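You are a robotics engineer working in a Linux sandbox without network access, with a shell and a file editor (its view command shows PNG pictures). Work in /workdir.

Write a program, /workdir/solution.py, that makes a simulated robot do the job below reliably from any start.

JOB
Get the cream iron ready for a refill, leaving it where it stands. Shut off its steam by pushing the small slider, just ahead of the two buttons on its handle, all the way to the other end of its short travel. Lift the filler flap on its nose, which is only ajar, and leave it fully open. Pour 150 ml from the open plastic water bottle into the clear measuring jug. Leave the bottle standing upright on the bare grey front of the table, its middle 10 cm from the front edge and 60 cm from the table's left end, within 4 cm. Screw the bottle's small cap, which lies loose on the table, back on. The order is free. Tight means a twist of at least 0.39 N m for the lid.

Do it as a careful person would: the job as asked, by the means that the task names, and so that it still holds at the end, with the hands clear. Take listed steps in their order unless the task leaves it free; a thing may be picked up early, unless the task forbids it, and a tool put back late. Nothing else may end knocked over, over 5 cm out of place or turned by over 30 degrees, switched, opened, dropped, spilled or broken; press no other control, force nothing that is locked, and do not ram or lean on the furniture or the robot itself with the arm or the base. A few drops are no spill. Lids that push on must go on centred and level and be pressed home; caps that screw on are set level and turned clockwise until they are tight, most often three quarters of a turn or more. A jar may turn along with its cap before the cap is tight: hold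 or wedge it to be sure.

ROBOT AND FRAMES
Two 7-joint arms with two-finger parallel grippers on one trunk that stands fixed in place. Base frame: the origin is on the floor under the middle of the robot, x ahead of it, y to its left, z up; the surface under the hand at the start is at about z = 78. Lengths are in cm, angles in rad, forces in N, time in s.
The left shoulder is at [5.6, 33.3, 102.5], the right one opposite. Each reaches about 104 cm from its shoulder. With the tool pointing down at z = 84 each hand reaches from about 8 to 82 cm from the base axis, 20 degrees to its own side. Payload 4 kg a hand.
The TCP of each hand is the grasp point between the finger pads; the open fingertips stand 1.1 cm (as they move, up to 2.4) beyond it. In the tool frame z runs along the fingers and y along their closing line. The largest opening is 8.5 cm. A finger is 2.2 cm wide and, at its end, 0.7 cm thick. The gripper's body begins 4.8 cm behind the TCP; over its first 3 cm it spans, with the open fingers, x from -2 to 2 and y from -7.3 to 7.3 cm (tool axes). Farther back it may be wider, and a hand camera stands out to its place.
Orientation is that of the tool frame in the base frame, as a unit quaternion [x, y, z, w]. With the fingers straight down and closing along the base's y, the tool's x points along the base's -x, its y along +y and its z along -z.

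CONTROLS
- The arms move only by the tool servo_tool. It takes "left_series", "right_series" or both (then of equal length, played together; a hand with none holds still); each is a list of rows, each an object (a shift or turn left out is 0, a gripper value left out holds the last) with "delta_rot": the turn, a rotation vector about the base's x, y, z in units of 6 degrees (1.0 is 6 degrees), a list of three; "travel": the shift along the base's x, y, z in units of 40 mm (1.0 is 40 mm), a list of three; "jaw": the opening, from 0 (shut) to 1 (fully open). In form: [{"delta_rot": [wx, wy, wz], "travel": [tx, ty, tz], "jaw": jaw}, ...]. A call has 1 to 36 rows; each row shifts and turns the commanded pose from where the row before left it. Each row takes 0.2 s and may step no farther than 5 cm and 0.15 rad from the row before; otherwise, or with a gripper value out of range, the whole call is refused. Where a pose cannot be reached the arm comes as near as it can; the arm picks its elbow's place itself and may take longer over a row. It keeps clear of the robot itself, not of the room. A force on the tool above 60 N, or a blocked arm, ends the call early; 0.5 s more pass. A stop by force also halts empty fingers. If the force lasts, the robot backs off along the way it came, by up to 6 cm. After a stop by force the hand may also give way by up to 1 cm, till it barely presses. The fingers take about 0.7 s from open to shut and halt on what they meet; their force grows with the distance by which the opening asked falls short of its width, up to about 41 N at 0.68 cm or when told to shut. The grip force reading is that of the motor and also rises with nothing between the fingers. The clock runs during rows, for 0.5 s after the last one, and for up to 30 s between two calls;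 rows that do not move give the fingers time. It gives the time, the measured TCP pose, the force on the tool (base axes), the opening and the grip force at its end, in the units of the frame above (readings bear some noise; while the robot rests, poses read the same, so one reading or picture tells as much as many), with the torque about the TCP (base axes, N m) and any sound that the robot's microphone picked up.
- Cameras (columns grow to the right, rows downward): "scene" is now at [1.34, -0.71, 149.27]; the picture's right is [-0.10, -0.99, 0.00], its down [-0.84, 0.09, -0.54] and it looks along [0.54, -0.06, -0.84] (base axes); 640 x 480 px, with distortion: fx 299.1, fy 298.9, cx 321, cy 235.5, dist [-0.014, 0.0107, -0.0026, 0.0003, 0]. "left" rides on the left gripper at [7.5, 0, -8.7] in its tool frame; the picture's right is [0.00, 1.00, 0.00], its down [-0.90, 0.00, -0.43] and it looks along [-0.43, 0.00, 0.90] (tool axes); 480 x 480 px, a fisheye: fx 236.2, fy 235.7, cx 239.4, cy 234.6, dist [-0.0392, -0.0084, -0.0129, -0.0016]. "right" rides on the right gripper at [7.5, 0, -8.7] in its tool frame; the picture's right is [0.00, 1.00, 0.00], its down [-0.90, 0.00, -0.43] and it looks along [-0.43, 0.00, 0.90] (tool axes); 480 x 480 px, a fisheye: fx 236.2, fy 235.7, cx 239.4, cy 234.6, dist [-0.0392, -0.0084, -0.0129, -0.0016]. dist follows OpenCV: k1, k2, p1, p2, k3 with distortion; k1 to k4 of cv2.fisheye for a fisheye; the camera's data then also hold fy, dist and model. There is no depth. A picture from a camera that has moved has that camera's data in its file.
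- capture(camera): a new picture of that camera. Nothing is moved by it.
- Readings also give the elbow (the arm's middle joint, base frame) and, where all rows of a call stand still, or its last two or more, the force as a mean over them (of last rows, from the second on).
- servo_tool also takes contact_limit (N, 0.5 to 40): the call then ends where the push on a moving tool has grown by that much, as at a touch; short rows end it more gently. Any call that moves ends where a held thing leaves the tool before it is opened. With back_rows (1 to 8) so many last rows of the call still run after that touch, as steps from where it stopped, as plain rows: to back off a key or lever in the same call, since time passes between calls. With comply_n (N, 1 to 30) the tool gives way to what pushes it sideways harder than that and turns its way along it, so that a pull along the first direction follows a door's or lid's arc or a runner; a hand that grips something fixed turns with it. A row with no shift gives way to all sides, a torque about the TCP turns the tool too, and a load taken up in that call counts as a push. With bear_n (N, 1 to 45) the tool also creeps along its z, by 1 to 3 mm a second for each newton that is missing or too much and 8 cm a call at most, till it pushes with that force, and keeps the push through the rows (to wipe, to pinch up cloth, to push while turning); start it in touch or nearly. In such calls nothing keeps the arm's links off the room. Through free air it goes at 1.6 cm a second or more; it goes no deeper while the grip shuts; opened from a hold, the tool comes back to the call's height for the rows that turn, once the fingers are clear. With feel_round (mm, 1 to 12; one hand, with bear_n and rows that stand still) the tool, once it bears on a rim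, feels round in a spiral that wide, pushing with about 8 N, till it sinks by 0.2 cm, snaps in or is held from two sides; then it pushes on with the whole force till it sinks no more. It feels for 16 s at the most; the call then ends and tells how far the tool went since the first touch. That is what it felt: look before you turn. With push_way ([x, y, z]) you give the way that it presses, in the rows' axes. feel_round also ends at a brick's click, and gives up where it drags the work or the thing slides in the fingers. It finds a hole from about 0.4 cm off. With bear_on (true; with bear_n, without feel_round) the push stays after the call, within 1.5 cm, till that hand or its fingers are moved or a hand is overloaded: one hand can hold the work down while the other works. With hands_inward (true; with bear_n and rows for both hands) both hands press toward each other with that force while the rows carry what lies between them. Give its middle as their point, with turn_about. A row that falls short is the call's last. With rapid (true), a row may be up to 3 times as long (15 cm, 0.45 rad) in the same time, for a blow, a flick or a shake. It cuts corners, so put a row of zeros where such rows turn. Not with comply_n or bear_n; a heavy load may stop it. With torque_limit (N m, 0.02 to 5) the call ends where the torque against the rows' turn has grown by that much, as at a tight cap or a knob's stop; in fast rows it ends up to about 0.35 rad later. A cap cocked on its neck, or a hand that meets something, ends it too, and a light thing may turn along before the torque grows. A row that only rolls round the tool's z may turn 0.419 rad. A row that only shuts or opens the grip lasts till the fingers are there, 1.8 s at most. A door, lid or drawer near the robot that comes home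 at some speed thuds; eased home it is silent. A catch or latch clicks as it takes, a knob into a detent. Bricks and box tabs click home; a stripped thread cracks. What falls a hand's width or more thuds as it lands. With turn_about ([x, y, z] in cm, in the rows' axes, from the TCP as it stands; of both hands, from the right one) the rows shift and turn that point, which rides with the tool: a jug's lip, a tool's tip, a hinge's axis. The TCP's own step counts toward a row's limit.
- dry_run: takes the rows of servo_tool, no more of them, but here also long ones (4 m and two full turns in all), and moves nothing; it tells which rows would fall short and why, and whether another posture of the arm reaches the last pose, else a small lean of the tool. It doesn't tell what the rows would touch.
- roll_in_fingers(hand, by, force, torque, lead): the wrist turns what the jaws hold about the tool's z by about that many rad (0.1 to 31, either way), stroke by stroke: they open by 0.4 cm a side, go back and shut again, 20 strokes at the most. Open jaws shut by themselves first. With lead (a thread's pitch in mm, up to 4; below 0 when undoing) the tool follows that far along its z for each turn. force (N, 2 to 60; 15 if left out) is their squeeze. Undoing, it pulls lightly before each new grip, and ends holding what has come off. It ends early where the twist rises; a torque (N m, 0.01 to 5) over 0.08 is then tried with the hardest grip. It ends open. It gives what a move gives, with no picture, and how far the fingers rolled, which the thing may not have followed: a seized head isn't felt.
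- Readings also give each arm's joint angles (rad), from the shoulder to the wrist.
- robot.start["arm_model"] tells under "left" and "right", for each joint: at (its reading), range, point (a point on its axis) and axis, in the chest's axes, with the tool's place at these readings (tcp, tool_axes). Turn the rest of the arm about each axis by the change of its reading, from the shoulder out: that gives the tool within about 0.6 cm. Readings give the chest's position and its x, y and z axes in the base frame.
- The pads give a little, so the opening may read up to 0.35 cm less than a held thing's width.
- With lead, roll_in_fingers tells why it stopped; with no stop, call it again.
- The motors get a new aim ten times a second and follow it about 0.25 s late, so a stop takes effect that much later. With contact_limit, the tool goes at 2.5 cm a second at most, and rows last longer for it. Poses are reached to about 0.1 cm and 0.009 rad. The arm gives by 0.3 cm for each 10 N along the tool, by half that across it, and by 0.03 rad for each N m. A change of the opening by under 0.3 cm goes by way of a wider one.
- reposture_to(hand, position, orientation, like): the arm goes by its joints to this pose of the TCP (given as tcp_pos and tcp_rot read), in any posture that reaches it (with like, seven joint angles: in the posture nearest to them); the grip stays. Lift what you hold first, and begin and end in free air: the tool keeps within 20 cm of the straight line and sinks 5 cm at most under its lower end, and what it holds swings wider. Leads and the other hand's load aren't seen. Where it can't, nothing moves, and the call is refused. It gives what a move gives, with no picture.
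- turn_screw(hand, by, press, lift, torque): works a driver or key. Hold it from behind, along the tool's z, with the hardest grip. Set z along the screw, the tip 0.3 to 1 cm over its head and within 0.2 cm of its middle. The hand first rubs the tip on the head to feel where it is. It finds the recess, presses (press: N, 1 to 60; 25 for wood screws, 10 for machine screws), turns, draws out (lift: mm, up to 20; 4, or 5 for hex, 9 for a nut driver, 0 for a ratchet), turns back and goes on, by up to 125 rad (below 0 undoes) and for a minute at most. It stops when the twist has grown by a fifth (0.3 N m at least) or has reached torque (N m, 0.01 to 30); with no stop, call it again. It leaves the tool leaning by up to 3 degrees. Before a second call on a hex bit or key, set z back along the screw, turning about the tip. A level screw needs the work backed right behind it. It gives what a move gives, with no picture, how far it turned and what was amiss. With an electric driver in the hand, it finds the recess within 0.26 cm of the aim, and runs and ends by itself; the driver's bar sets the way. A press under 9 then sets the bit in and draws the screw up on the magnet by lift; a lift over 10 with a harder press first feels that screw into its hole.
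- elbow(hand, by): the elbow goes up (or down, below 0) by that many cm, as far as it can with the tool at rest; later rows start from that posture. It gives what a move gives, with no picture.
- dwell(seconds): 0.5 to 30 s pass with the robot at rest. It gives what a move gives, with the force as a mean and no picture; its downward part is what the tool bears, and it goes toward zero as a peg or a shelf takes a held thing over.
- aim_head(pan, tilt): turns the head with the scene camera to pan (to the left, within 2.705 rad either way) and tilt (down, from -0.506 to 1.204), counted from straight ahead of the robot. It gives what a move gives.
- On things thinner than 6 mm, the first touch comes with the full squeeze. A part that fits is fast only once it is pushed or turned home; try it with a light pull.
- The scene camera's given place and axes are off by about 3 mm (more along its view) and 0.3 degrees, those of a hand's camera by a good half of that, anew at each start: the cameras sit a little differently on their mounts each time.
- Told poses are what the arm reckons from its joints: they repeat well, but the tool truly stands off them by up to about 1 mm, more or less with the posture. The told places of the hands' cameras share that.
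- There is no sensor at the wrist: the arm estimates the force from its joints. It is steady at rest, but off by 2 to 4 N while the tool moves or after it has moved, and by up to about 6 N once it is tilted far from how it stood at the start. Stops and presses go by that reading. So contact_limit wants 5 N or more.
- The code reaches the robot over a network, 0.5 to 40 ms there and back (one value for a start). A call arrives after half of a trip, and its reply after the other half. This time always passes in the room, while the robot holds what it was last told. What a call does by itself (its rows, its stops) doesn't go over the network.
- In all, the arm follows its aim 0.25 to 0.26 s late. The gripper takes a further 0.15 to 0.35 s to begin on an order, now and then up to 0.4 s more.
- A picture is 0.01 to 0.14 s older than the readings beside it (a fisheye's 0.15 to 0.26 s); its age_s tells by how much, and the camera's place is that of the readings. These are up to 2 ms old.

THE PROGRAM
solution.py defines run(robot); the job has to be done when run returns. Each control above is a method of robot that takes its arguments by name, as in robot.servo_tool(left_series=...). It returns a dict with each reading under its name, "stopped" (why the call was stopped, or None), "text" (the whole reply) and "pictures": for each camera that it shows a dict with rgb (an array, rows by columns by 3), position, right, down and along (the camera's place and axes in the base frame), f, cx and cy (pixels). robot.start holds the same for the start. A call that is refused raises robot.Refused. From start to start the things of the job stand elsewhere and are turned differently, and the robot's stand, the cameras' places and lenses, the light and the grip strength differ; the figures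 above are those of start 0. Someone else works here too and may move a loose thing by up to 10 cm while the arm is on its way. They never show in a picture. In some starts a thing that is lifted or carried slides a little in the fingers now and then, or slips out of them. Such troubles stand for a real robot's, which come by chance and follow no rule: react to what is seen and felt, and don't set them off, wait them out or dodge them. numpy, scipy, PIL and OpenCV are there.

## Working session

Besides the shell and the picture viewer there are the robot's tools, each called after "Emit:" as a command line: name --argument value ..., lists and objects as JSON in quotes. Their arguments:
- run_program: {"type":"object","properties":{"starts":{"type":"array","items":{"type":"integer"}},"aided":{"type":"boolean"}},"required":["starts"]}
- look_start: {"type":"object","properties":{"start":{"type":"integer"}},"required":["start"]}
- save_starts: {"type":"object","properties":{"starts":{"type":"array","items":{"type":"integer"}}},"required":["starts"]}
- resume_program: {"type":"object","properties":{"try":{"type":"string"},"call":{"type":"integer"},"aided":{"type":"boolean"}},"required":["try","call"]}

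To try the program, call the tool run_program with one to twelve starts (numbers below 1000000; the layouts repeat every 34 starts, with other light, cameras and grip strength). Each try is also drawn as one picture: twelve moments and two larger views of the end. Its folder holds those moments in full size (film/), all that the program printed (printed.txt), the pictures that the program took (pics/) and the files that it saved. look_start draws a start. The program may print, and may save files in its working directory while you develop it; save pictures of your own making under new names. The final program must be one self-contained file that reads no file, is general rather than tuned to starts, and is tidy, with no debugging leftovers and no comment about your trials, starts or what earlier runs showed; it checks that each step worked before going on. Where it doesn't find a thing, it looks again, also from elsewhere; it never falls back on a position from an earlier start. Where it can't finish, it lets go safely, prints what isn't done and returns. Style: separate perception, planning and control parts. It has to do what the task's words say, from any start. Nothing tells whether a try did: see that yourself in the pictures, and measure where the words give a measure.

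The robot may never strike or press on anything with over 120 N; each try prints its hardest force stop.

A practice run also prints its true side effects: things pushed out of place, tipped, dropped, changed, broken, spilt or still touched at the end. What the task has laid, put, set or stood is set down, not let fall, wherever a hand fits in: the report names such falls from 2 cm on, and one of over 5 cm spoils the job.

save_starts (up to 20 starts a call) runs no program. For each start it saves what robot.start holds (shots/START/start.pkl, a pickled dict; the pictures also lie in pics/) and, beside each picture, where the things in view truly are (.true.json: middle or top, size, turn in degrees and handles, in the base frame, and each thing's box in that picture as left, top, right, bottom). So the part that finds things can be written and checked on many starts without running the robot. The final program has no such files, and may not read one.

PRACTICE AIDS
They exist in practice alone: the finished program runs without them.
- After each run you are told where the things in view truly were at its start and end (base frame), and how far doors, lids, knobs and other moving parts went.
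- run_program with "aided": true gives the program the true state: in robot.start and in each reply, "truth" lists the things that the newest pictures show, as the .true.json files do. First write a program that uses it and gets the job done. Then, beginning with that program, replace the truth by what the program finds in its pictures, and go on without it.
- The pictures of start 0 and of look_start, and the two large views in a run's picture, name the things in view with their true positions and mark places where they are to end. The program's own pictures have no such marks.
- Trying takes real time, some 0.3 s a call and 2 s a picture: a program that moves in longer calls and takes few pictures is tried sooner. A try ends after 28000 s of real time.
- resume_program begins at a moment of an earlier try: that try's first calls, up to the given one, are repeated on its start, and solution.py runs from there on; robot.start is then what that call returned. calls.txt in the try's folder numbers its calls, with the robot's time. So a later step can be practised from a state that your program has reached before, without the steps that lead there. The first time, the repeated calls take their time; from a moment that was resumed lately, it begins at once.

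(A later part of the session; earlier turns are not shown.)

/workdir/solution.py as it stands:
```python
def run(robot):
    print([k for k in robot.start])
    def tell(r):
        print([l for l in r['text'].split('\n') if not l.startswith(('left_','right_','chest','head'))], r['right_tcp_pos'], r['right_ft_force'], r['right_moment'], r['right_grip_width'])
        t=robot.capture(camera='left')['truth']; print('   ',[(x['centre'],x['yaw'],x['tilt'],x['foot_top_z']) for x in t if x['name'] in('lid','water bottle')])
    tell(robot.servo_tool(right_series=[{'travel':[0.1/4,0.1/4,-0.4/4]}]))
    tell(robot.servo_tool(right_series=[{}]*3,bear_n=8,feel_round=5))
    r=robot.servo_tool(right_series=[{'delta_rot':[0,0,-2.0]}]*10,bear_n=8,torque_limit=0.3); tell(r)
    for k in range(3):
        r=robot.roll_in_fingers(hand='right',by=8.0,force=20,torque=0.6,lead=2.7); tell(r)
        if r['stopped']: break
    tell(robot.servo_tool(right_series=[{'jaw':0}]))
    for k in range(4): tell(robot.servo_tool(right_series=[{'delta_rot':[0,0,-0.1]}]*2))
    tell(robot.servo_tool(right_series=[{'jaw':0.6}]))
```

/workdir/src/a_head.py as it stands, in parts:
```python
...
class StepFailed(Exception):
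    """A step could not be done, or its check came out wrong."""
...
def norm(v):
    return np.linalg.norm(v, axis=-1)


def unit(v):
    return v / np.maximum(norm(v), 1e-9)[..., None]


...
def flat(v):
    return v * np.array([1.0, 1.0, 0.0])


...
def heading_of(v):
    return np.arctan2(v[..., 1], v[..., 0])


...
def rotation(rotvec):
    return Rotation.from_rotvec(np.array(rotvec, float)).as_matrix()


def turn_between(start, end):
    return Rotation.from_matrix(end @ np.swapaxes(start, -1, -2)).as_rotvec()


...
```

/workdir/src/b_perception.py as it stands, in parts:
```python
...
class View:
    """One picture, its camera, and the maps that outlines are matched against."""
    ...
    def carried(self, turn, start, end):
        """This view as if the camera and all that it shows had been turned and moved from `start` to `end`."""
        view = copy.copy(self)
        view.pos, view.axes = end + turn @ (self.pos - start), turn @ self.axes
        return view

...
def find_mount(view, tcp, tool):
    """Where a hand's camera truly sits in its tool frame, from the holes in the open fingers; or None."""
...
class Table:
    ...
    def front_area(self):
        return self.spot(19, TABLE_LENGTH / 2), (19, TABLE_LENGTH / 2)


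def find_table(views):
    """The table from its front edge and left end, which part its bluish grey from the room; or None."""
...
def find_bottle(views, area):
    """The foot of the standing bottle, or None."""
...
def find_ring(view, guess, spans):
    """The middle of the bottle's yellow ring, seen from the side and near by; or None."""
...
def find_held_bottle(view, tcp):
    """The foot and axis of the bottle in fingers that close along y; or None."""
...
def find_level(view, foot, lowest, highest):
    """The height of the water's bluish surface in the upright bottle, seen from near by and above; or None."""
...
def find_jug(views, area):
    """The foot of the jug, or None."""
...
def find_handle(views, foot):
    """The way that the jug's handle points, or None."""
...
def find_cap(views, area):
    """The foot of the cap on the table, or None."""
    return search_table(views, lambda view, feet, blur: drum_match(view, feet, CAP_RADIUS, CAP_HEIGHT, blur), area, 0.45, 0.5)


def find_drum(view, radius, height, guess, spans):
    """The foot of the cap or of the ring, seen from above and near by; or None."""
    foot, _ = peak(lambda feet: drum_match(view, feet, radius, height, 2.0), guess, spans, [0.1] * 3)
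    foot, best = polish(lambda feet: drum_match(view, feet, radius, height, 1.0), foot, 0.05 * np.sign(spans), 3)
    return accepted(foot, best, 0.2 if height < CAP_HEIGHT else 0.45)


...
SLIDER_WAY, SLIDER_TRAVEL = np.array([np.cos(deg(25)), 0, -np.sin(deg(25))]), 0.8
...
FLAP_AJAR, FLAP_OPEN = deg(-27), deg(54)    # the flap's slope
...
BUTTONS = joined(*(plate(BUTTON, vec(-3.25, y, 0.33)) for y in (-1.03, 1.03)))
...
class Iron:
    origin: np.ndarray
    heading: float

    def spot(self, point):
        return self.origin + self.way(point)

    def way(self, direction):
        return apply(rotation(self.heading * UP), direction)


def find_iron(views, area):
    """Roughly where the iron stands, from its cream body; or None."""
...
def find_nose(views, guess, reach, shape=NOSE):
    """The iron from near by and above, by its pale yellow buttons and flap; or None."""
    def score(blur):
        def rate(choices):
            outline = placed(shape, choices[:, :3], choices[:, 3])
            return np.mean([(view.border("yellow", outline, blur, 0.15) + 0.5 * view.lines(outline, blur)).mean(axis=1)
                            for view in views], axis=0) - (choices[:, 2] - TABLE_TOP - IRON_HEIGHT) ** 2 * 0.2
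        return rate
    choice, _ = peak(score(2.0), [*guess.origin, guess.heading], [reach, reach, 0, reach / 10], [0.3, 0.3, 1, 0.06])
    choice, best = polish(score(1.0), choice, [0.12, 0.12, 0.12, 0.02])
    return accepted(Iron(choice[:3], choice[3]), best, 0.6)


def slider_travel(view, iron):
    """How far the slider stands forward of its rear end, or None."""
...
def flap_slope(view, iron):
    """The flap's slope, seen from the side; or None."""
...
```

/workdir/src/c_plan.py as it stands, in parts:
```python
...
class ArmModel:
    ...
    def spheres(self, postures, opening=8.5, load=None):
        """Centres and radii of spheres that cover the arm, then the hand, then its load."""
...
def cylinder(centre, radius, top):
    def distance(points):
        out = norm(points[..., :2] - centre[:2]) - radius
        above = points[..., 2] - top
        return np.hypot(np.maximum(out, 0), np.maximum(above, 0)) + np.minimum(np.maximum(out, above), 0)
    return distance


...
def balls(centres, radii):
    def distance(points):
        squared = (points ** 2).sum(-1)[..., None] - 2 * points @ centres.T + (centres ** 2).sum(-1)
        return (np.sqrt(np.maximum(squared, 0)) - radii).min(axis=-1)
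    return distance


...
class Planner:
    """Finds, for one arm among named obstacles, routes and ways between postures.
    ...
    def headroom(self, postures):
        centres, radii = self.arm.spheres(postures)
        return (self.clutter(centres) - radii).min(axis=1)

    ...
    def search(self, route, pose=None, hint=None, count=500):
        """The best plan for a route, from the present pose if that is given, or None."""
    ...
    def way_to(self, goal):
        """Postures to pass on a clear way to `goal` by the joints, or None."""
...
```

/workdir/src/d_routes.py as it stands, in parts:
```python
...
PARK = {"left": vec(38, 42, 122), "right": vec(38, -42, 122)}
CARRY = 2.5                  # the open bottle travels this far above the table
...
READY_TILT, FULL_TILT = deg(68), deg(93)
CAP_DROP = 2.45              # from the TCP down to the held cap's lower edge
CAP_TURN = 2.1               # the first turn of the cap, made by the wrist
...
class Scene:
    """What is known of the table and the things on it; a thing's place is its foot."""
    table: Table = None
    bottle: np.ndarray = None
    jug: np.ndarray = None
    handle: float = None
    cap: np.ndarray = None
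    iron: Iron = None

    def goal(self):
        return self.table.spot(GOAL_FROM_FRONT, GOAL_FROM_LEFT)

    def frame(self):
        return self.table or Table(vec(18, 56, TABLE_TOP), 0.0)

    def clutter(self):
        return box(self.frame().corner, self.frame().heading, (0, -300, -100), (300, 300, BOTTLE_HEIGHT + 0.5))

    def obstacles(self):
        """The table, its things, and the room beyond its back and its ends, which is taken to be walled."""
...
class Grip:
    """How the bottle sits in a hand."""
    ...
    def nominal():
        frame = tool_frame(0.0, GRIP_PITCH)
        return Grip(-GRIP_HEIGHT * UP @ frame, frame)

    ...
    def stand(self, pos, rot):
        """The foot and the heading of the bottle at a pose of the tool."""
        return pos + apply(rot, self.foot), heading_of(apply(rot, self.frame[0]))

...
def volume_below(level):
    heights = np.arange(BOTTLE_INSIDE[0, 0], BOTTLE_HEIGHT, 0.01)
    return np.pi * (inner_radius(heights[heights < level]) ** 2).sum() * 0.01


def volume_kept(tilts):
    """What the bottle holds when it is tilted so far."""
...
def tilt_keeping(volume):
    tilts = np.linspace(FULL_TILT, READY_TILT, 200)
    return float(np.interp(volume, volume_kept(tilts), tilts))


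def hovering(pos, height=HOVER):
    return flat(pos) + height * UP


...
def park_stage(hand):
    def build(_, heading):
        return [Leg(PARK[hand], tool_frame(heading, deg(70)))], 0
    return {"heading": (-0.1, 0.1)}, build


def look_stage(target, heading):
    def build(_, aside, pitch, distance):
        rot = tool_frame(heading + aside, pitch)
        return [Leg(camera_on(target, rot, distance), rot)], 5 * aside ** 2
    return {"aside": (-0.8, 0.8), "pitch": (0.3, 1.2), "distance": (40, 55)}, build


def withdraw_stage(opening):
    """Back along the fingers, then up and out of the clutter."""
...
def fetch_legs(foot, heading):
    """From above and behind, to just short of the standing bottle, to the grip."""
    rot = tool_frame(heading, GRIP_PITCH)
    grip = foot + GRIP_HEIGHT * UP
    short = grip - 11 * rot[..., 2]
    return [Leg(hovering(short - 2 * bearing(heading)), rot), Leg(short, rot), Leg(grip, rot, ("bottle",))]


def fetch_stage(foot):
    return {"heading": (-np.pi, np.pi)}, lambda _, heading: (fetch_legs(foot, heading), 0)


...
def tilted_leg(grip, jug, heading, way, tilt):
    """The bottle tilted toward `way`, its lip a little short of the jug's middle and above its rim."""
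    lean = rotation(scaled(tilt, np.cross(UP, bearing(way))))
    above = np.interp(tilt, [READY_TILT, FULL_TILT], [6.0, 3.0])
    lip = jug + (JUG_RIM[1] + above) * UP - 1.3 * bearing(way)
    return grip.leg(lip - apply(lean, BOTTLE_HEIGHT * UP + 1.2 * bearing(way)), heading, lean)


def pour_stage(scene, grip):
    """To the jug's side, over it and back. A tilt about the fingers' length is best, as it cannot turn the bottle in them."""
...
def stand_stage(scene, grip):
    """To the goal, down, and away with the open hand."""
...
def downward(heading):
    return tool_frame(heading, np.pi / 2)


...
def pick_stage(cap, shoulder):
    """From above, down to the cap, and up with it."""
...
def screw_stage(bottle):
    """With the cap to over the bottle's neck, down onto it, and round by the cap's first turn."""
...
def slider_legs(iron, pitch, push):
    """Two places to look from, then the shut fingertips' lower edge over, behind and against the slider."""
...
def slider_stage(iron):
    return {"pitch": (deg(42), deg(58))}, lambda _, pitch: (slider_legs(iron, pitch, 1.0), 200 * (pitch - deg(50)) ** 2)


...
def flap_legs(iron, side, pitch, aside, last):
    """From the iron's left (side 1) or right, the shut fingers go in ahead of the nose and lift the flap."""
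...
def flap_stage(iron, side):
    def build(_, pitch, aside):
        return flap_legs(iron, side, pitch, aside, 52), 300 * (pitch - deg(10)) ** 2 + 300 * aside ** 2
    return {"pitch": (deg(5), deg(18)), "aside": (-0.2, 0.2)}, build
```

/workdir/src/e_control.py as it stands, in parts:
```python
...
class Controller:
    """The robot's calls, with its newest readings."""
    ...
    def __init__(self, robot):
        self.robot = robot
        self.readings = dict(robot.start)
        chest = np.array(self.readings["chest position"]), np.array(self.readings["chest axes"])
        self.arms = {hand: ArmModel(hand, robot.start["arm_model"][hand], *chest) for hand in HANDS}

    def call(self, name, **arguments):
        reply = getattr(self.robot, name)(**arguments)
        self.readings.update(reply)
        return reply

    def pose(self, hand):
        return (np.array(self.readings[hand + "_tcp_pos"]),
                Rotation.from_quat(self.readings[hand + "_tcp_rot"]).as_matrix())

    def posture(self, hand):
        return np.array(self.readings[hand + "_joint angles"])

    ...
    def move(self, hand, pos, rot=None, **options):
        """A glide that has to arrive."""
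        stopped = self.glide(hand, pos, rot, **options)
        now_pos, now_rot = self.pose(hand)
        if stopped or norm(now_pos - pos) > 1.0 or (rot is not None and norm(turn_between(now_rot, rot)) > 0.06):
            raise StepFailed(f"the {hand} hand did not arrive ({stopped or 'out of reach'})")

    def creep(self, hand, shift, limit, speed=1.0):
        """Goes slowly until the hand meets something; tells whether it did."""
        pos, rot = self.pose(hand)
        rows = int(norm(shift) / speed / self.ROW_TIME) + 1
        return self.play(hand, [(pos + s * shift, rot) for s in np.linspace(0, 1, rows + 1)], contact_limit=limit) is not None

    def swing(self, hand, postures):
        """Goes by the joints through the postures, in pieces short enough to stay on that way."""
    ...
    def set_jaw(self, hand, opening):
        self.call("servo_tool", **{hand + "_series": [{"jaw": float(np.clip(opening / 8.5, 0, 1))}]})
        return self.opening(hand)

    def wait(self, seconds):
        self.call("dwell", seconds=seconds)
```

```bash
cd /workdir && python3 - <<'EOF'
s=open('src/e_control.py').read()
s=s.replace('''        self.readings = dict(robot.start)
''','''        self.readings = dict(robot.start)
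        self.settled = True
''')
s=s.replace('''        self.readings.update(reply)
        return reply
''','''        self.readings.update(reply)
        self.settled = name in ("dwell", "capture")
        return reply
''')
s+='''
    def picture(self, camera):
        if not self.settled:
            self.wait(0.5)
        return self.call("capture", camera=camera)["pictures"][camera]
'''
open('src/e_control.py','w').write(s)
EOF
cat > src/f_job.py <<'EOF'


class Eyes:
    """The cameras, with the true places of those on the hands."""

    def __init__(self, control):
        self.control = control
        self.mounts = dict.fromkeys(HANDS)

    def look(self, camera):
        picture = self.control.picture(camera)
        if camera not in HANDS:
            return View(picture)
        tcp, tool = self.control.pose(camera)
        if self.mounts[camera] is None and self.control.opening(camera) > 8.4:
            self.mounts[camera] = find_mount(View(picture), tcp, tool)
        return View(picture, None if self.mounts[camera] is None else tcp + tool @ self.mounts[camera])

    def look_all(self):
        return [self.look(camera) for camera in ("scene",) + HANDS]

    def held_bottle(self, hand):
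        """How the bottle sits in the hand, and the hand's view as if the bottle stood upright at the origin."""
        view, frame, grip = self.look(hand), Grip.nominal().frame, GRIP_HEIGHT * UP
        tcp, tool = self.control.pose(hand)
        view = view.carried(frame @ tool.T, tcp, grip)
        found = find_held_bottle(view, grip)
        if found is None:
            raise StepFailed("the bottle is not seen between the fingers")
        foot, axis = found
        righting = rotation(vec(0, -np.arctan2(axis[0], axis[2]), 0))
        return Grip((foot - grip) @ frame, righting @ frame), view.carried(righting, foot, np.zeros(3))

    def held_cap(self, hand):
        """The cap's foot in the frame of a hand that points down, and the hand's view."""
        view = self.look(hand)
        tcp, tool = self.control.pose(hand)
        foot = find_drum(view, CAP_RADIUS, CAP_HEIGHT, tcp - CAP_DROP * UP, [1.0, 1.0, 0.6])
        if foot is None or abs(self.control.opening(hand) - 2 * CAP_RADIUS) > 0.4:
            raise StepFailed("the cap does not sit level between the fingers")
        return (foot - tcp) @ tool, view


class Mover:
    """Plans in the known scene and takes the arms to the plans' beginnings."""

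    def __init__(self, control, scene):
        self.control, self.scene, self.rng = control, scene, np.random.default_rng(0)

    def body(self, hand, posture):
        centres, radii = self.control.arms[hand].spheres(posture[None])
        return balls(centres[0], radii + 0.5)

    def planner(self, hand, more=()):
        arms, other = self.control.arms, OTHER[hand]
        robot = [("holder", self.body(other, self.control.posture(other))),
                 ("robot", cylinder(arms[other].shoulder, 7, 110)), ("robot", cylinder(arms[hand].shoulder, 5.5, 92))]
        if not self.scene.bottle_held:
            robot[0] = ("robot", robot[0][1])
        return Planner(arms[hand], self.scene.obstacles() + robot + list(more), self.scene.clutter(), self.control.posture(hand), self.rng)

    def best(self, routes, hint=None, from_here=False):
        """The best plan of those for some (hand, route) pairs, or None."""
        for count in (500, 1500):
            plans = [self.planner(hand).search(route, self.control.pose(hand) if from_here else None, hint, count) for hand, route in routes]
            if any(plans):
                return min(filter(None, plans), key=lambda plan: plan.cost)
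        return None

    def onward(self, hand, route, hint=None):
        """A plan from where the hand stands."""
        plan = self.best([(hand, route)], hint, from_here=True)
        if plan is None:
            raise StepFailed(f"there is no clear route on for the {hand} hand")
        return plan

    def begin(self, plan):
        way = plan and self.planner(plan.hand).way_to(plan.postures[0])
        if not way:
            raise StepFailed("there is no clear route to the work")
        self.control.swing(plan.hand, way)
        return plan

    def follow(self, hand, legs, **options):
        for leg in legs:
            pos, rot = self.control.pose(hand)
            if norm(leg.pos - pos) > 0.1 or norm(turn_between(rot, leg.rot)) > 0.01:
                self.control.move(hand, leg.pos, leg.rot, **options)

    def park(self, hand):
        """Takes an empty hand out of the clutter and to its place at the side."""
        if norm(self.control.pose(hand)[0] - PARK[hand]) > 3:
            if self.planner(hand).headroom(self.control.posture(hand)[None])[0] < 0:
                self.follow(hand, self.onward(hand, [withdraw_stage(self.control.opening(hand))]).parts[0], speed=8)
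            self.begin(self.best([(hand, [park_stage(hand)])]))
        if self.control.opening(hand) < 8.3:
            self.control.set_jaw(hand, 8.5)


# ======================================================================================
# The job
# ======================================================================================

class Job:
    ATTEMPTS = 4
    HEAD_TILT = 0.95

    def __init__(self, robot):
        self.control = Controller(robot)
        self.eyes = Eyes(self.control)
        self.scene = Scene()
        self.mover = Mover(self.control, self.scene)
        self.surveyed = False
        self.bottle_hand = self.cap_hand = self.grip = None
        self.first_volume = None
        self.poured = self.capped = False

    def run(self):
        steps = [("pouring the water", self.pour_water), ("standing the bottle in its place", self.place_bottle),
                 ("screwing the cap on", self.cap_bottle), ("shutting off the steam", self.shut_steam),
                 ("opening the filler flap", self.open_flap), ("leaving the bottle in its place", self.check_bottle)]
        undone = [name for name, step in steps if not self.attempt(name, step)]
        print("Not done: " + "; ".join(undone) if undone else "The job is done.")

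    def attempt(self, name, step):
        for _ in range(self.ATTEMPTS):
            try:
                if not self.surveyed:
                    self.survey()
                step()
                return True
            except StepFailed as failure:
                print(f"While {name}: {failure}.")
                self.let_go()
        return False

    def let_go(self):
        """Sets down what the hands hold and takes them away."""
        self.surveyed = False
        for action in (self.drop_cap_off, self.drop_bottle_off, lambda: self.mover.park("left"), lambda: self.mover.park("right")):
            try:
                action()
            except StepFailed as failure:
                print(f"While letting go: {failure}.")

    # ------------------------------------------------------------------------------ looking

    def vantages(self):
        """Views of the table: from the resting robot, then with the head turned, then from the hands."""
        yield self.eyes.look_all()
        for pan in (0.5, -0.5):
            self.control.call("aim_head", pan=pan, tilt=self.HEAD_TILT)
            view = self.eyes.look("scene")
            self.control.call("aim_head", pan=0.0, tilt=self.HEAD_TILT)
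            yield [view]
        for hand, right in (("left", 40), ("right", 85), ("left", 65)):
            plan = self.mover.best([(hand, [look_stage(self.scene.frame().spot(22, right), 0.0)])])
            if plan:
                self.mover.begin(plan)
                view = self.eyes.look(hand)
                self.mover.park(hand)
                yield [view]

    def survey(self):
        """Finds the table and the things on it afresh."""
        scene = self.scene
        self.control.call("aim_head", pan=0.0, tilt=self.HEAD_TILT)
        scene.table = scene.table or find_table(self.eyes.look_all()[:1])
        for hand in HANDS:
            self.mover.park(hand)
        scene.bottle = scene.jug = scene.handle = scene.cap = scene.iron = None
        for count, views in enumerate(self.vantages()):
            if count == 0 or scene.table is None:
                scene.table = find_table(views[:1]) or scene.table
            if scene.table is None:
                continue
            front = scene.table.front_area()
            if scene.bottle is None:
                scene.bottle = find_bottle(views, front)
            if scene.jug is None:
                self.note_jug(views, front)
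            if scene.cap is None and not self.capped:
                scene.cap = find_cap(views, front)
            scene.iron = scene.iron or find_iron(views, scene.table.back_area())
            if not self.missing("bottle", "jug", "iron") and (self.capped or scene.cap is not None):
                break
        self.surveyed = True

    def note_jug(self, views, area):
        self.scene.jug = find_jug(views, area)
        self.scene.handle = None if self.scene.jug is None else find_handle(views, self.scene.jug)

    def missing(self, *names):
        return [name for name in ("table",) + names if getattr(self.scene, name) is None]

    def need(self, *names):
        if self.missing(*names):
            raise StepFailed("not found: the " + ", the ".join(self.missing(*names)))

    @staticmethod
    def confirmed(name, found, expected, within):
        if found is None or norm(flat(found - expected)) > within:
            raise StepFailed(f"the {name} is not where it was")
        return found

    # ------------------------------------------------------------------------------- bottle

    def grasp_bottle(self, plan):
        """Closes in on the bottle, looking at it at each stop, and grips it."""
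        hand, heading, scene = self.mover.begin(plan).hand, plan.choice["heading"], self.scene
        for index, speed in ((1, 15), (2, 8)):
            view = self.eyes.look(hand)
            scene.bottle = self.confirmed("bottle", find_bottle([view], (scene.bottle, (12, 12))), scene.bottle, 2.0)
            self.mover.follow(hand, [fetch_legs(scene.bottle, heading)[index]], speed=speed)
        self.confirmed("bottle", find_ring(self.eyes.look(hand), scene.bottle + RING_HEIGHT * UP, [1.5, 1.5, 0.3]), scene.bottle, 1.0)
        self.bottle_hand, self.grip, scene.bottle_held = hand, Grip.nominal(), True
        if abs(self.control.set_jaw(hand, 0) - 2 * BOTTLE_RADIUS) > 0.8:
            raise StepFailed("the grip missed the bottle")
        self.check_grip()

    def check_grip(self):
        """Measures the grip anew; gives the view of the bottle in its own axes."""
        self.grip, view = self.eyes.held_bottle(self.bottle_hand)
        return view

    def bottle_stand(self):
        return self.grip.stand(*self.control.pose(self.bottle_hand))

    def hold_upright(self, height):
        """Rights the held bottle where it is, with its foot that high above the table."""
        foot, heading = self.bottle_stand()
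        self.mover.follow(self.bottle_hand, [self.grip.leg(hovering(foot, TABLE_TOP + height), heading)], speed=5)

    def carry(self, legs):
        """Follows legs with the upright bottle, and makes up for its sliding in the fingers."""
        planned = self.grip
        for leg in legs:
            self.mover.follow(self.bottle_hand, [self.grip.leg(*planned.stand(leg.pos, leg.rot))], speed=14)
            self.check_grip()

    def take_bottle(self, *stages):
        """Grips and lifts the bottle in a way that suits the stages to come; gives the plan, or None if there is none."""
        self.need("bottle", "jug", "iron")
        route = [fetch_stage(self.scene.bottle)] + [stage(self.scene, Grip.nominal()) for stage in stages]
        plan = self.mover.best([(hand, route) for hand in HANDS])
        if plan:
            self.grasp_bottle(plan)
            self.hold_upright(CARRY)
            self.check_grip()
        return plan

    def set_bottle_down(self):
        hand = self.bottle_hand
        self.hold_upright(0.7)
        for _ in range(3):
            height = self.bottle_stand()[0][2] - TABLE_TOP
            if height < 0.3 and self.control.creep(hand, -(height + 0.5) * UP, 6) or height < -0.4:
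                break
            self.control.creep(hand, -(height - 0.2) * UP, 6)
        self.release_bottle()

    def release_bottle(self):
        self.scene.bottle = hovering(self.bottle_stand()[0], TABLE_TOP)
        self.control.set_jaw(self.bottle_hand, 8.5)
        self.bottle_hand, self.scene.bottle_held = None, False

    def leave_bottle(self, hand):
        """Backs the open hand off and sees that the bottle stands."""
        legs = fetch_legs(self.scene.bottle, heading_of(self.control.pose(hand)[1][:, 2]))
        self.mover.follow(hand, legs[1:2], speed=8)
        view = self.eyes.look(hand)
        self.scene.bottle = self.confirmed("bottle", find_bottle([view], (self.scene.bottle, (12, 12))), self.scene.bottle, 1.5)
        self.mover.follow(hand, legs[:1])
        return view

    def stand_bottle(self, hint=None):
        """Carries the held bottle to the goal and leaves it there."""
        hand = self.bottle_hand
        self.carry(self.mover.onward(hand, [stand_stage(self.scene, self.grip)], hint).parts[0][:3])
        self.set_bottle_down()
        self.leave_bottle(hand)
        self.mover.park(hand)

    def drop_bottle_off(self):
        """Stands a held bottle on the table where it is."""
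        hand = self.bottle_hand
        if hand is None:
            return
        if self.control.opening(hand) < 2 * BOTTLE_RADIUS - 0.8:
            self.release_bottle()
        else:
            self.set_bottle_down()

    def at_goal(self):
        return norm(self.scene.bottle - self.scene.goal()) < 2.9

    def move_bottle(self):
        plan = self.take_bottle(stand_stage)
        if plan is None:
            raise StepFailed("no arm can take the bottle")
        self.stand_bottle(plan.choice)

    def place_bottle(self):
        self.need("bottle")
        if not self.at_goal():
            self.move_bottle()
            if not self.at_goal():
                raise StepFailed("the bottle stands off its place")

    def check_bottle(self):
        self.survey()
        self.place_bottle()

    # -------------------------------------------------------------------------------- water

    def pour_water(self):
        if self.poured:
            return
        plan = self.take_bottle(pour_stage, stand_stage)
        if plan is None:
            self.move_bottle()
            plan = self.take_bottle(pour_stage, stand_stage)
        if plan is None:
            raise StepFailed("no arm can bring the bottle over the jug")
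        volume = self.measure_water()
        self.first_volume = self.first_volume or volume
        target, lag = self.first_volume - POUR_VOLUME, 0.0
        plan = self.approach_jug(plan.choice)
        for _ in range(7):
            if volume - target < POUR_SLACK:
                break
            if self.jug_moved():
                plan = self.approach_jug(plan.choice)
            aim = target - 0.7 * lag
            self.tip_bottle(plan.choice["way"], tilt_keeping(aim))
            volume = self.measure_water()
            lag = volume - aim
        else:
            raise StepFailed("too little water has run")
        self.poured = True
        print(f"Poured about {self.first_volume - volume:.0f} ml.")
        self.stand_bottle(plan.choice)

    def measure_water(self):
        """The volume in the held bottle, once two looks agree on it."""
        last = None
        for _ in range(6):
            self.hold_upright(CARRY)
            self.control.wait(1.0)
            level = find_level(self.check_grip(), np.zeros(3), 5.0, 17.0)
            if level is not None and last is not None and abs(level - last) < 0.11:
                return volume_below((level + last) / 2)
            last = level
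        raise StepFailed("the water's level cannot be made out")

    def jug_moved(self):
        last = self.scene.jug
        views = self.eyes.look_all()
        found = find_jug(views, (last, (13, 13)))
        if found is None:
            raise StepFailed("the jug is not seen")
        if norm(found - last) > 1.3:
            self.note_jug(views, (found, (2, 2)))
        return self.scene.jug is not last

    def approach_jug(self, hint):
        self.jug_moved()
        for _ in range(3):
            route = [pour_stage(self.scene, self.grip), stand_stage(self.scene, self.grip)]
            plan = self.mover.onward(self.bottle_hand, route, hint)
            for leg in plan.parts[0][1:3]:
                self.carry([leg])
                if self.jug_moved():
                    break
            else:
                return plan
        raise StepFailed("the jug does not stay in its place")

    def tip_bottle(self, way, tilt):
        """Tilts the bottle over the jug for a while, and rights it beside the jug again."""
        hand = self.bottle_hand
        foot, heading = self.bottle_stand()

        def tilted(angle):
            return tilted_leg(self.grip, self.scene.jug, heading, heading + way, angle)
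        try:
            self.mover.follow(hand, [tilted(READY_TILT)], speed=10)
            self.check_grip()
            self.mover.follow(hand, [tilted(READY_TILT), tilted(tilt)], speed=3, turn_speed=0.15)
            self.control.wait(POUR_TIME)
        finally:
            if self.control.opening(hand) > 2 * BOTTLE_RADIUS - 0.8:
                self.mover.follow(hand, [tilted(READY_TILT)], speed=8)
                self.control.wait(1.0)
                self.mover.follow(hand, [self.grip.leg(foot, heading)], speed=10)

    # ---------------------------------------------------------------------------------- cap

    def plan_capping(self):
        """Plans for the hand that holds the bottle and for the one that brings the cap."""
        scene, found = self.scene, []
        for holder in HANDS:
            hold = self.mover.planner(holder).search([fetch_stage(scene.bottle)])
            if hold:
                planner = self.mover.planner(OTHER[holder], [("holder", self.mover.body(holder, hold.postures[-1]))])
                bring = planner.search([pick_stage(scene.cap, planner.arm.shoulder), screw_stage(scene.bottle)])
                found += [(hold, bring)] if bring else []
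        if not found:
            raise StepFailed("the arms cannot hold the bottle and reach its neck")
        return min(found, key=lambda plans: plans[0].cost + plans[1].cost)

    def pick_cap(self, plan):
        hand, scene = self.mover.begin(plan).hand, self.scene
        rot = downward(plan.choice["heading"])
        for height, opening in ((9.0, 8.5), (CAP_DROP + 3.0, 5.0), (CAP_DROP, 5.0)):
            found = find_cap([self.eyes.look(hand)], (scene.cap, (12, 12) if height > CAP_DROP else (2, 2)))
            scene.cap = self.confirmed("cap", found, scene.cap, 3.0 if height > CAP_DROP else 0.8)
            if abs(self.control.opening(hand) - opening) > 0.5:
                self.control.set_jaw(hand, opening)
            self.control.move(hand, scene.cap + height * UP, rot, speed=2 * height)
        self.cap_hand = hand
        self.control.set_jaw(hand, 0)
        self.control.move(hand, scene.cap + (CAP_DROP + 1.5) * UP, speed=5)
        self.eyes.held_cap(hand)

    def drop_cap_off(self):
        """Lays a held cap back where it was taken."""
        hand, self.cap_hand = self.cap_hand, None
        if hand is None or self.control.opening(hand) < 1.0:
            return
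        over = TABLE_TOP + BOTTLE_HEIGHT + CAP_DROP + 5.5
        pos = self.control.pose(hand)[0]
        if norm(flat(pos - self.scene.cap)) > 2:
            self.control.move(hand, hovering(pos, over))
            if self.bottle_hand:
                holder = self.bottle_hand
                self.release_bottle()
                self.mover.park(holder)
            self.control.move(hand, hovering(self.scene.cap, over))
        self.control.move(hand, self.scene.cap + (CAP_DROP + 0.8) * UP)
        self.control.creep(hand, -1.0 * UP, 6)
        self.control.set_jaw(hand, 5.0)

    def seat_cap(self):
        """Sets the held cap onto the neck of the held bottle, until it sinks."""
        hand, rot = self.cap_hand, downward(heading_of(self.control.pose(self.cap_hand)[1][:, 0]))
        for _ in range(3):
            self.check_grip()
            foot = self.bottle_stand()[0]
            rim = foot + BOTTLE_HEIGHT * UP
            self.control.move(hand, rim + (CAP_DROP + 4.0) * UP, rot, speed=6)
            offset, view = self.eyes.held_cap(hand)
            ring = find_drum(view, RING_RADIUS, RING_WIDTH, foot + (RING_HEIGHT - RING_WIDTH / 2) * UP, [0.5, 0.5, 0])
            rim = rim if ring is None else hovering(ring, rim[2])
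            self.control.move(hand, rim + 0.4 * UP - rot @ offset, rot, speed=4)
            self.control.call("servo_tool", **{hand + "_series": [{}] * 3}, bear_n=8, feel_round=5)
            if (self.control.pose(hand)[0] + rot @ offset)[2] < rim[2] - 0.35:
                return
            self.control.move(hand, self.control.pose(hand)[0] + 2 * UP, speed=4)
        raise StepFailed("the cap does not go onto the neck")

    def tighten_cap(self):
        hand, self.cap_hand = self.cap_hand, None
        rows = [{"delta_rot": [0, 0, -CAP_TURN / deg(6) / 10]}] * 10
        self.control.call("servo_tool", **{hand + "_series": rows}, bear_n=8, torque_limit=0.3)
        for _ in range(3):
            stopped = self.control.call("roll_in_fingers", hand=hand, by=8.0, force=20, torque=1.5 * TIGHT, lead=2.7)["stopped"]
            if stopped:
                break
        if not stopped or "torque" not in stopped:
            raise StepFailed(f"the cap did not come tight ({stopped})")

    def cap_bottle(self):
        if self.capped:
            return
        self.need("bottle", "cap", "jug", "iron")
        hold, bring = self.plan_capping()
        self.pick_cap(bring)
        self.mover.follow(bring.hand, bring.parts[0][-1:] + bring.parts[1][:2])
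        self.eyes.held_cap(bring.hand)
        self.grasp_bottle(self.mover.best([(hold.hand, [fetch_stage(self.scene.bottle)])], hold.choice))
        self.hold_upright(0.0)
        self.seat_cap()
        self.tighten_cap()
        self.control.move(bring.hand, self.control.pose(bring.hand)[0] + 7 * UP, speed=8)
        self.release_bottle()
        self.leave_bottle(hold.hand)
        self.capped, self.scene.cap = True, None
        for hand in (hold.hand, bring.hand):
            self.mover.park(hand)

    # --------------------------------------------------------------------------------- iron

    def inspect_iron(self):
        """Finds the iron's nose closely, from above its handle; gives the hand, its pitch and its view."""
        self.need("iron")
        plan = self.mover.begin(self.mover.best([(hand, [slider_stage(self.scene.iron)]) for hand in HANDS]))
        pitch = plan.choice["pitch"]
        for index, reach in ((0, 4.0), (1, 1.0)):
            self.mover.follow(plan.hand, [slider_legs(self.scene.iron, pitch, 0)[index]])
            view = self.look_at_nose(plan.hand, reach)
        return plan.hand, pitch, view

    def look_at_nose(self, hand, reach):
        view = self.eyes.look(hand)
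        iron = find_nose([view], self.scene.iron, reach) or find_nose([view], self.scene.iron, reach, BUTTONS)
        if iron is None:
            raise StepFailed("the iron's nose is not where it was")
        self.scene.iron = iron
        return view

    def shut_steam(self):
        hand, pitch, view = self.inspect_iron()
        for push in (0.9, 1.05, 1.2, None):
            travel = slider_travel(view, self.scene.iron)
            if travel is not None and travel > SLIDER_TRAVEL - 0.1:
                break
            if push is None:
                raise StepFailed("the slider is not seen at its front end")
            _, look, over, behind, pushed = slider_legs(self.scene.iron, pitch, push)
            self.control.set_jaw(hand, 0)
            self.mover.follow(hand, [over], speed=8)
            self.mover.follow(hand, [behind], speed=3)
            self.control.creep(hand, pushed.pos - behind.pos, 12)
            self.control.move(hand, self.control.pose(hand)[0] + 3 * UP - 0.5 * unit(pushed.pos - behind.pos), speed=4)
            self.mover.follow(hand, [look], speed=8)
            self.control.set_jaw(hand, 8.5)
            view = self.look_at_nose(hand, 1.0)
        self.nose_seen = True
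        self.mover.follow(hand, slider_legs(self.scene.iron, pitch, 0)[:1])
        self.mover.park(hand)

    def open_flap(self):
        if not self.scene.iron or not self.scene.iron.exact:
            hand, pitch, _ = self.inspect_iron()
            self.mover.follow(hand, slider_legs(self.scene.iron, pitch, 0)[:1])
            self.mover.park(hand)
        iron = self.scene.iron
        plan = self.mover.begin(self.mover.best([(hand, [flap_stage(iron, side)]) for hand in HANDS for side in (1, -1)]))
        hand, legs = plan.hand, plan.parts[0]
        side = np.sign((legs[1].pos - iron.origin) @ iron.way(vec(0, 1, 0)))
        self.mover.follow(hand, legs[1:2])
        for last in (51, 55, None):
            slope = flap_slope(self.eyes.look(hand), iron)
            if slope is not None and slope > FLAP_OPEN - deg(3) and last != 51:
                break
            if slope is None or last is None:
                raise StepFailed("the flap is not seen open")
            legs = flap_legs(iron, side, plan.choice["pitch"], plan.choice["aside"], last)
            self.control.set_jaw(hand, 0)
            self.mover.follow(hand, legs[2:3], speed=8)
            self.mover.follow(hand, legs[3:-1], speed=4)
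            self.mover.follow(hand, legs[-1:], speed=8)
            self.control.set_jaw(hand, 8.5)
        self.mover.follow(hand, legs[:1])
        self.mover.park(hand)


def run(robot):
    Job(robot).run()
EOF
python3 - <<'EOF'
import re
s=open('/workdir/src/d_routes.py').read()
s=s.replace("    iron: Iron = None\n","    iron: Iron = None\n    bottle_held: bool = False\n")
s=s.replace("CAP_DROP = 2.45 ","POUR_TIME, POUR_SLACK = 4.0, 6.0    # s at the full tilt of each go, and ml that may be missing\nCAP_DROP = 2.45 ")
open('/workdir/src/d_routes.py','w').write(s)
s=open('/workdir/src/b_perception.py').read()
s=s.replace('''        return self.spot(19, TABLE_LENGTH / 2), (19, TABLE_LENGTH / 2)
''','''        return self.spot(21, TABLE_LENGTH / 2), (21, TABLE_LENGTH / 2)

    def back_area(self):
        return self.spot(50, TABLE_LENGTH / 2), (27, TABLE_LENGTH / 2 - 8)
''')
s=s.replace('''    origin: np.ndarray
    heading: float

    def spot(self, point):''','''    origin: np.ndarray
    heading: float
    exact: bool = False

    def spot(self, point):''')
s=s.replace("accepted(Iron(choice[:3], choice[3]), best, 0.6)","accepted(Iron(choice[:3], choice[3], True), best, 0.6)")
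open('/workdir/src/b_perception.py','w').write(s)
s=open('/workdir/src/f_job.py').read()
s=s.replace("        self.nose_seen = True\n","")
s=s.replace('''        robot = [("holder", self.body(other, self.control.posture(other))),''','''        robot = [("robot", self.body(other, self.control.posture(other))),''')
s=s.replace('''        if not self.scene.bottle_held:
            robot[0] = ("robot", robot[0][1])
''','')
s=s.replace("self.bottle_hand, self.grip, scene.bottle_held = hand, Grip.nominal(), True","self.bottle_hand, self.grip = hand, Grip.nominal()")
s=s.replace("self.bottle_hand, self.scene.bottle_held = None, False","self.bottle_hand = None")
open('/workdir/src/f_job.py','w').write(s)
s=open('/workdir/src/d_routes.py').read()
s=s.replace("    bottle_held: bool = False\n","")
open('/workdir/src/d_routes.py','w').write(s)
EOF
cat > exp/dev.py <<'EOF'


# ---- dev only
import pickle as _pk, sys as _sys, time as _tm
np.set_printoptions(precision=2, suppress=True, linewidth=200)
_D = {"n": 0, "job": None, "t0": _tm.time(), "f": None, "truth": {}}
def _log(*a):
    c = _D["job"].control if _D["job"] else None
    with open("log.txt", "a") as f:
        print(f"[{c.readings['clock'] if c else 0:6.1f} {_tm.time() - _D['t0']:5.0f}]", *a, file=f)
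def _fmt(v):
    if isinstance(v, (float, np.floating)): return f"{v:.3f}"
    if isinstance(v, Iron): return f"Iron({v.origin},{np.degrees(v.heading):.1f})"
    return str(v)
_accepted = accepted
def accepted(found, score, least):
    f = _sys._getframe(1); name = f.f_code.co_name
    if name == "search_table": name = f.f_back.f_code.co_name
    _log("  ", name, _fmt(found), f"score {score:.2f}/{least}", "" if score >= least else "REJECTED")
    return _accepted(found, score, least)
_look = Eyes.look
def _look2(self, camera):
    view = _look(self, camera); r = self.control.readings
    f = _sys._getframe(1); chain = []
    while f and len(chain) < 4: chain.append(f.f_code.co_name); f = f.f_back
    name = f"p{_D['n']:03d}_{camera}"; _D["n"] += 1
    _pk.dump({"pic": r["pictures"][camera], "st": {k: v for k, v in r.items() if k not in ("pictures", "arm_model")}, "mount": dict(self.mounts), "chain": chain}, open(name + ".pkl", "wb"))
    T = {t["name"]: t for t in r.get("truth") or []}; out = []
    for k, short in (("water bottle", "B"), ("measuring jug", "J"), ("lid", "C")):
        if k in T:
            v = (T[k]["centre"], T[k]["tilt"], T[k]["yaw"] if short == "J" else "")
            if _D["truth"].get(k) != v: out.append(f"{short}{v}")
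            _D["truth"][k] = v
    for k in ("iron's steam slider", "iron's filler flap"):
        if k in T and _D["truth"].get(k) != T[k].get("now"): out.append(f"{k[7:]}={T[k].get('now')}"); _D["truth"][k] = T[k].get("now")
    _log(name, "<".join(c for c in chain if c not in ("<listcomp>", "look_all", "attempt", "run")), *out)
    return view
Eyes.look = _look2
_held = Eyes.held_bottle
def _held2(self, hand):
    g, v = _held(self, hand); n = Grip.nominal()
    _log("   grip foot", n.frame @ g.foot, "lean", np.degrees(turn_between(g.frame, n.frame)[1]).round(2))
    return g, v
Eyes.held_bottle = _held2
_call = Controller.call
def _call2(self, name, **kw):
    r = _call(self, name, **kw)
    if name not in ("capture", "dwell", "aim_head"):
        h = kw.get("hand") or ("left" if "left_series" in kw else "right"); R = self.readings
        extra = [l for l in r["text"].split("\n") if not l.startswith(("left", "right", "chest", "head", "clock", "stopped", "truth"))]
        _log(name[:6], h[0], len(kw.get(h + "_series", [])), np.array(R[h + "_tcp_pos"]), "w", R[h + "_grip_width"], "F", np.array(R[h + "_ft_force"]), "q", np.array(R[h + "_joint angles"]).round(1), r["stopped"] or "", *[e[:150] for e in extra if e])
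    return r
Controller.call = _call2
_search = Planner.search
def _search2(self, route, pose=None, hint=None, count=500):
    t = _tm.process_time(); p = _search(self, route, pose, hint, count)
    _log("PLAN", self.arm.hand, [b.__qualname__.split(".")[0] for _, b in route], count, f"{_tm.process_time() - t:.1f}s", p and (round(p.cost), {k: round(float(v), 2) for k, v in p.choice.items()}))
    if p and len(p.postures) > 1:
        for q, l in zip(p.postures, sum(p.parts, [])): _log("       leg", l.pos.round(1), q.round(1))
    return p
Planner.search = _search2
_tip = Job.tip_bottle
def _tip2(self, way, tilt, *a):
    _log("TIP", np.degrees(tilt).round(2), "keeps", volume_kept(tilt).round(1), "way", round(way, 2), *a); return _tip(self, way, tilt, *a)
Job.tip_bottle = _tip2
_mw = Job.measure_water
def _mw2(self, *a):
    v = _mw(self, *a); _log("VOLUME", round(v, 1)); return v
Job.measure_water = _mw2
_print = print
def print(*a, **k):
    if "file" not in k: _log("PRINT", *a)
    _print(*a, **k)
def run(robot):
    job = _D["job"] = Job(robot)
    job.run()
    _log("END")
EOF
cat > mk.sh <<'EOF'
#!/bin/bash
# mk.sh [extra files...] : builds solution.py
cd /workdir; cat src/*.py "$@" > solution.py; python3 -m pyflakes solution.py 2>/dev/null; python3 -c "compile(open('solution.py').read(),'solution.py','exec')"; wc -l solution.py
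EOF
chmod +x mk.sh; ./mk.sh exp/dev.py
```

```text
1841 solution.py
```

Emit:
run_program --starts '[0,3,5,7]' --aided true

```text
start 0: the program ran to its end; ended at 668 s after 402 calls; force stops 0; side effects: none; picture: runs/010_start0/film.png
truly, at the start (base frame, cm): iron's filler flap middle [79.1, 3.9, 88.7], turned to 20.0 degrees (shut 0.0, open 100.0); water bottle middle [48.9, 26.8, 88.6], turned -151.0 degrees; measuring jug middle [35.6, -22.8, 85.2], turned -120.0 degrees; bare front of the table top [37.0, -6.0, 78.0], turned -90.0 degrees; lid middle [34.0, 22.0, 78.6], turned -90.0 degrees; iron's spray button middle [72.6, -0.3, 91.7], slid to -0.0 (shut 0.0, open 0.3); iron's steam burst button middle [71.8, 1.5, 91.7], slid to -0.0 (shut 0.0, open 0.3); iron's heat dial middle [67.7, -1.5, 85.3], turned to 0.0 degrees (shut 0.0, open 270.0); steam iron middle [70.0, -0.5, 85.1], turned 26.0 degrees
truly, at the end (base frame, cm): iron's steam slider middle [76.0, 2.3, 91.2], slid to -0.0 (shut 0.0, open 0.8); iron's filler flap middle [78.7, 3.7, 92.2], turned to 100.0 degrees (shut 0.0, open 100.0); water bottle middle [31.3, -0.6, 88.6], turned 125.0 degrees; measuring jug middle [35.6, -22.8, 85.2], turned -120.0 degrees; bare front of the table top [37.0, -6.0, 78.0], turned -90.0 degrees
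truly, parts that move: iron's filler flap turns from 0 (shut) to 100 (open) degrees: 20 at the start, 19.6 to 100 on the way, 100 at the end; iron's spray button slides from 0 (shut) to 3 (open) mm: -0 at the start, -0 to -0 on the way, -0 at the end; iron's steam burst button slides from 0 (shut) to 3 (open) mm: -0 at the start, -0 to -0 on the way, -0 at the end; iron's heat dial turns from 0 (shut) to 270 (open) degrees: 0 at the start, 0 to 0 on the way, 0 at the end; iron's steam slider slides from 0 (shut) to 8 (open) mm: 8 at the start, -0 to 8 on the way, -0 at the end
While pouring the water: the bottle is not where it was.
While pouring the water: the bottle is not where it was.
While pouring the water: too little water has run.
While pouring the water: the left arm cannot change its posture (it found no way there; nothing moved).
While standing the bottle in its place: the bottle is not where it was.
Not done: pouring the water

start 3: the program ran to its end; ended at 723 s after 409 calls; force stops 0; side effects: none; picture: runs/010_start3/film.png
truly, at the start (base frame, cm): iron's steam slider middle [75.1, 2.0, 91.5], slid to 0.8 (shut 0.0, open 0.8); iron's filler flap middle [79.1, 3.9, 88.7], turned to 20.0 degrees (shut 0.0, open 100.0); water bottle middle [45.0, -2.8, 88.6], turned -125.0 degrees; measuring jug middle [42.3, -21.4, 85.2], turned 92.0 degrees; bare front of the table top [37.0, -6.0, 78.0], turned -90.0 degrees; lid middle [34.0, 22.0, 78.6], turned -90.0 degrees
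truly, at the end (base frame, cm): iron's steam slider middle [74.8, 1.7, 91.2], slid to -0.0 (shut 0.0, open 0.8); iron's filler flap middle [77.5, 3.0, 92.2], turned to 100.0 degrees (shut 0.0, open 100.0); water bottle middle [31.6, 0.0, 88.6], turned -156.0 degrees; measuring jug middle [42.3, -21.4, 85.2], turned 92.0 degrees; bare front of the table top [37.0, -6.0, 78.0], turned -90.0 degrees
truly, parts that move: iron's steam slider slides from 0 (shut) to 8 (open) mm: 8 at the start, -0 to 8 on the way, -0 at the end; iron's filler flap turns from 0 (shut) to 100 (open) degrees: 20 at the start, 19.7 to 100 on the way, 100 at the end; iron's steam burst button slides from 0 (shut) to 3 (open) mm: -0 at the start, -0 to -0 on the way, -0 at the end; iron's spray button slides from 0 (shut) to 3 (open) mm: -0 at the start, -0 to -0 on the way, -0 at the end; iron's heat dial turns from 0 (shut) to 270 (open) degrees: 0 at the start, 0 to 0 on the way, 0 at the end
Poured about 149 ml.
While screwing the cap on: the cap does not sit level between the fingers.
While opening the filler flap: the flap is not seen open.
While opening the filler flap: the flap is not seen open.
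While opening the filler flap: the flap is not seen open.
While opening the filler flap: the flap is not seen open.
Not done: opening the filler flap

start 5: the program ran to its end; ended at 526 s after 289 calls; force stops 0; side effects: water bottle/cap on the floor; picture: runs/010_start5/film.png
truly, at the start (base frame, cm): iron's filler flap middle [84.1, 3.9, 88.7], turned to 20.0 degrees (shut 0.0, open 100.0); water bottle middle [41.6, 14.0, 88.6], turned 23.0 degrees; measuring jug middle [36.5, -38.5, 85.2], turned -102.0 degrees; bare front of the table top [42.0, -6.0, 78.0], turned -90.0 degrees; lid middle [39.0, 22.0, 78.6], turned -90.0 degrees
truly, at the end (base frame, cm): iron's steam slider middle [80.9, 2.3, 91.2], slid to -0.0 (shut 0.0, open 0.8); iron's filler flap middle [83.6, 3.7, 92.2], turned to 100.0 degrees (shut 0.0, open 100.0); water bottle middle [35.9, 0.4, 88.6], turned -3.0 degrees; measuring jug middle [36.5, -38.5, 85.2], turned -102.0 degrees; bare front of the table top [42.0, -6.0, 78.0], turned -90.0 degrees
truly, parts that move: iron's filler flap turns from 0 (shut) to 100 (open) degrees: 20 at the start, 19.7 to 100 on the way, 100 at the end; iron's steam slider slides from 0 (shut) to 8 (open) mm: 8 at the start, -0 to 8 on the way, -0 at the end; iron's heat dial turns from 0 (shut) to 270 (open) degrees: 0 at the start, 0 to 0 on the way, 0 at the end; iron's steam burst button slides from 0 (shut) to 3 (open) mm: -0 at the start, -0 to -0 on the way, -0 at the end; iron's spray button slides from 0 (shut) to 3 (open) mm: -0 at the start, -0 to -0 on the way, -0 at the end
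While pouring the water: no arm can bring the bottle over the jug.
Poured about 146 ml.
While screwing the cap on: the cap did not come tight (the grip shut on nothing).
While screwing the cap on: the arms cannot hold the bottle and reach its neck.
While screwing the cap on: the arms cannot hold the bottle and reach its neck.
While screwing the cap on: the arms cannot hold the bottle and reach its neck.
Not done: screwing the cap on

start 7: the program ran to its end; ended at 532 s after 297 calls; force stops 0; side effects: none; picture: runs/010_start7/film.png
truly, at the start (base frame, cm): iron's filler flap middle [79.1, 3.9, 88.7], turned to 20.0 degrees (shut 0.0, open 100.0); water bottle middle [29.1, 32.4, 88.6], turned -108.0 degrees; measuring jug middle [31.8, -22.5, 85.2], turned 126.0 degrees; bare front of the table top [37.0, -6.0, 78.0], turned -90.0 degrees; iron's steam burst button middle [71.8, 1.5, 91.7], slid to -0.0 (shut 0.0, open 0.3); iron's spray button middle [72.6, -0.3, 91.7], slid to -0.0 (shut 0.0, open 0.3); iron's heat dial middle [67.7, -1.5, 85.3], turned to 0.0 degrees (shut 0.0, open 270.0); steam iron middle [70.0, -0.5, 85.1], turned 26.0 degrees; lid middle [34.0, 22.0, 78.6], turned -90.0 degrees
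truly, at the end (base frame, cm): iron's steam slider middle [75.9, 2.4, 91.2], slid to -0.0 (shut 0.0, open 0.8); iron's filler flap middle [78.7, 3.7, 92.2], turned to 100.0 degrees (shut 0.0, open 100.0); water bottle middle [32.3, 1.0, 88.6], turned -84.0 degrees; measuring jug middle [31.8, -22.5, 85.2], turned 126.0 degrees; bare front of the table top [37.0, -6.0, 78.0], turned -90.0 degrees
truly, parts that move: iron's filler flap turns from 0 (shut) to 100 (open) degrees: 20 at the start, 19.8 to 100 on the way, 100 at the end; iron's steam burst button slides from 0 (shut) to 3 (open) mm: -0 at the start, -0 to -0 on the way, -0 at the end; iron's spray button slides from 0 (shut) to 3 (open) mm: -0 at the start, -0 to -0 on the way, -0 at the end; iron's heat dial turns from 0 (shut) to 270 (open) degrees: 0 at the start, 0 to 0 on the way, 0 at the end; iron's steam slider slides from 0 (shut) to 8 (open) mm: 8 at the start, -0 to 8 on the way, -0 at the end
Poured about 152 ml.
While opening the filler flap: the flap is not seen open.
While opening the filler flap: the flap is not seen open.
While opening the filler flap: the flap is not seen open.
While opening the filler flap: the flap is not seen open.
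Not done: opening the filler flap
```

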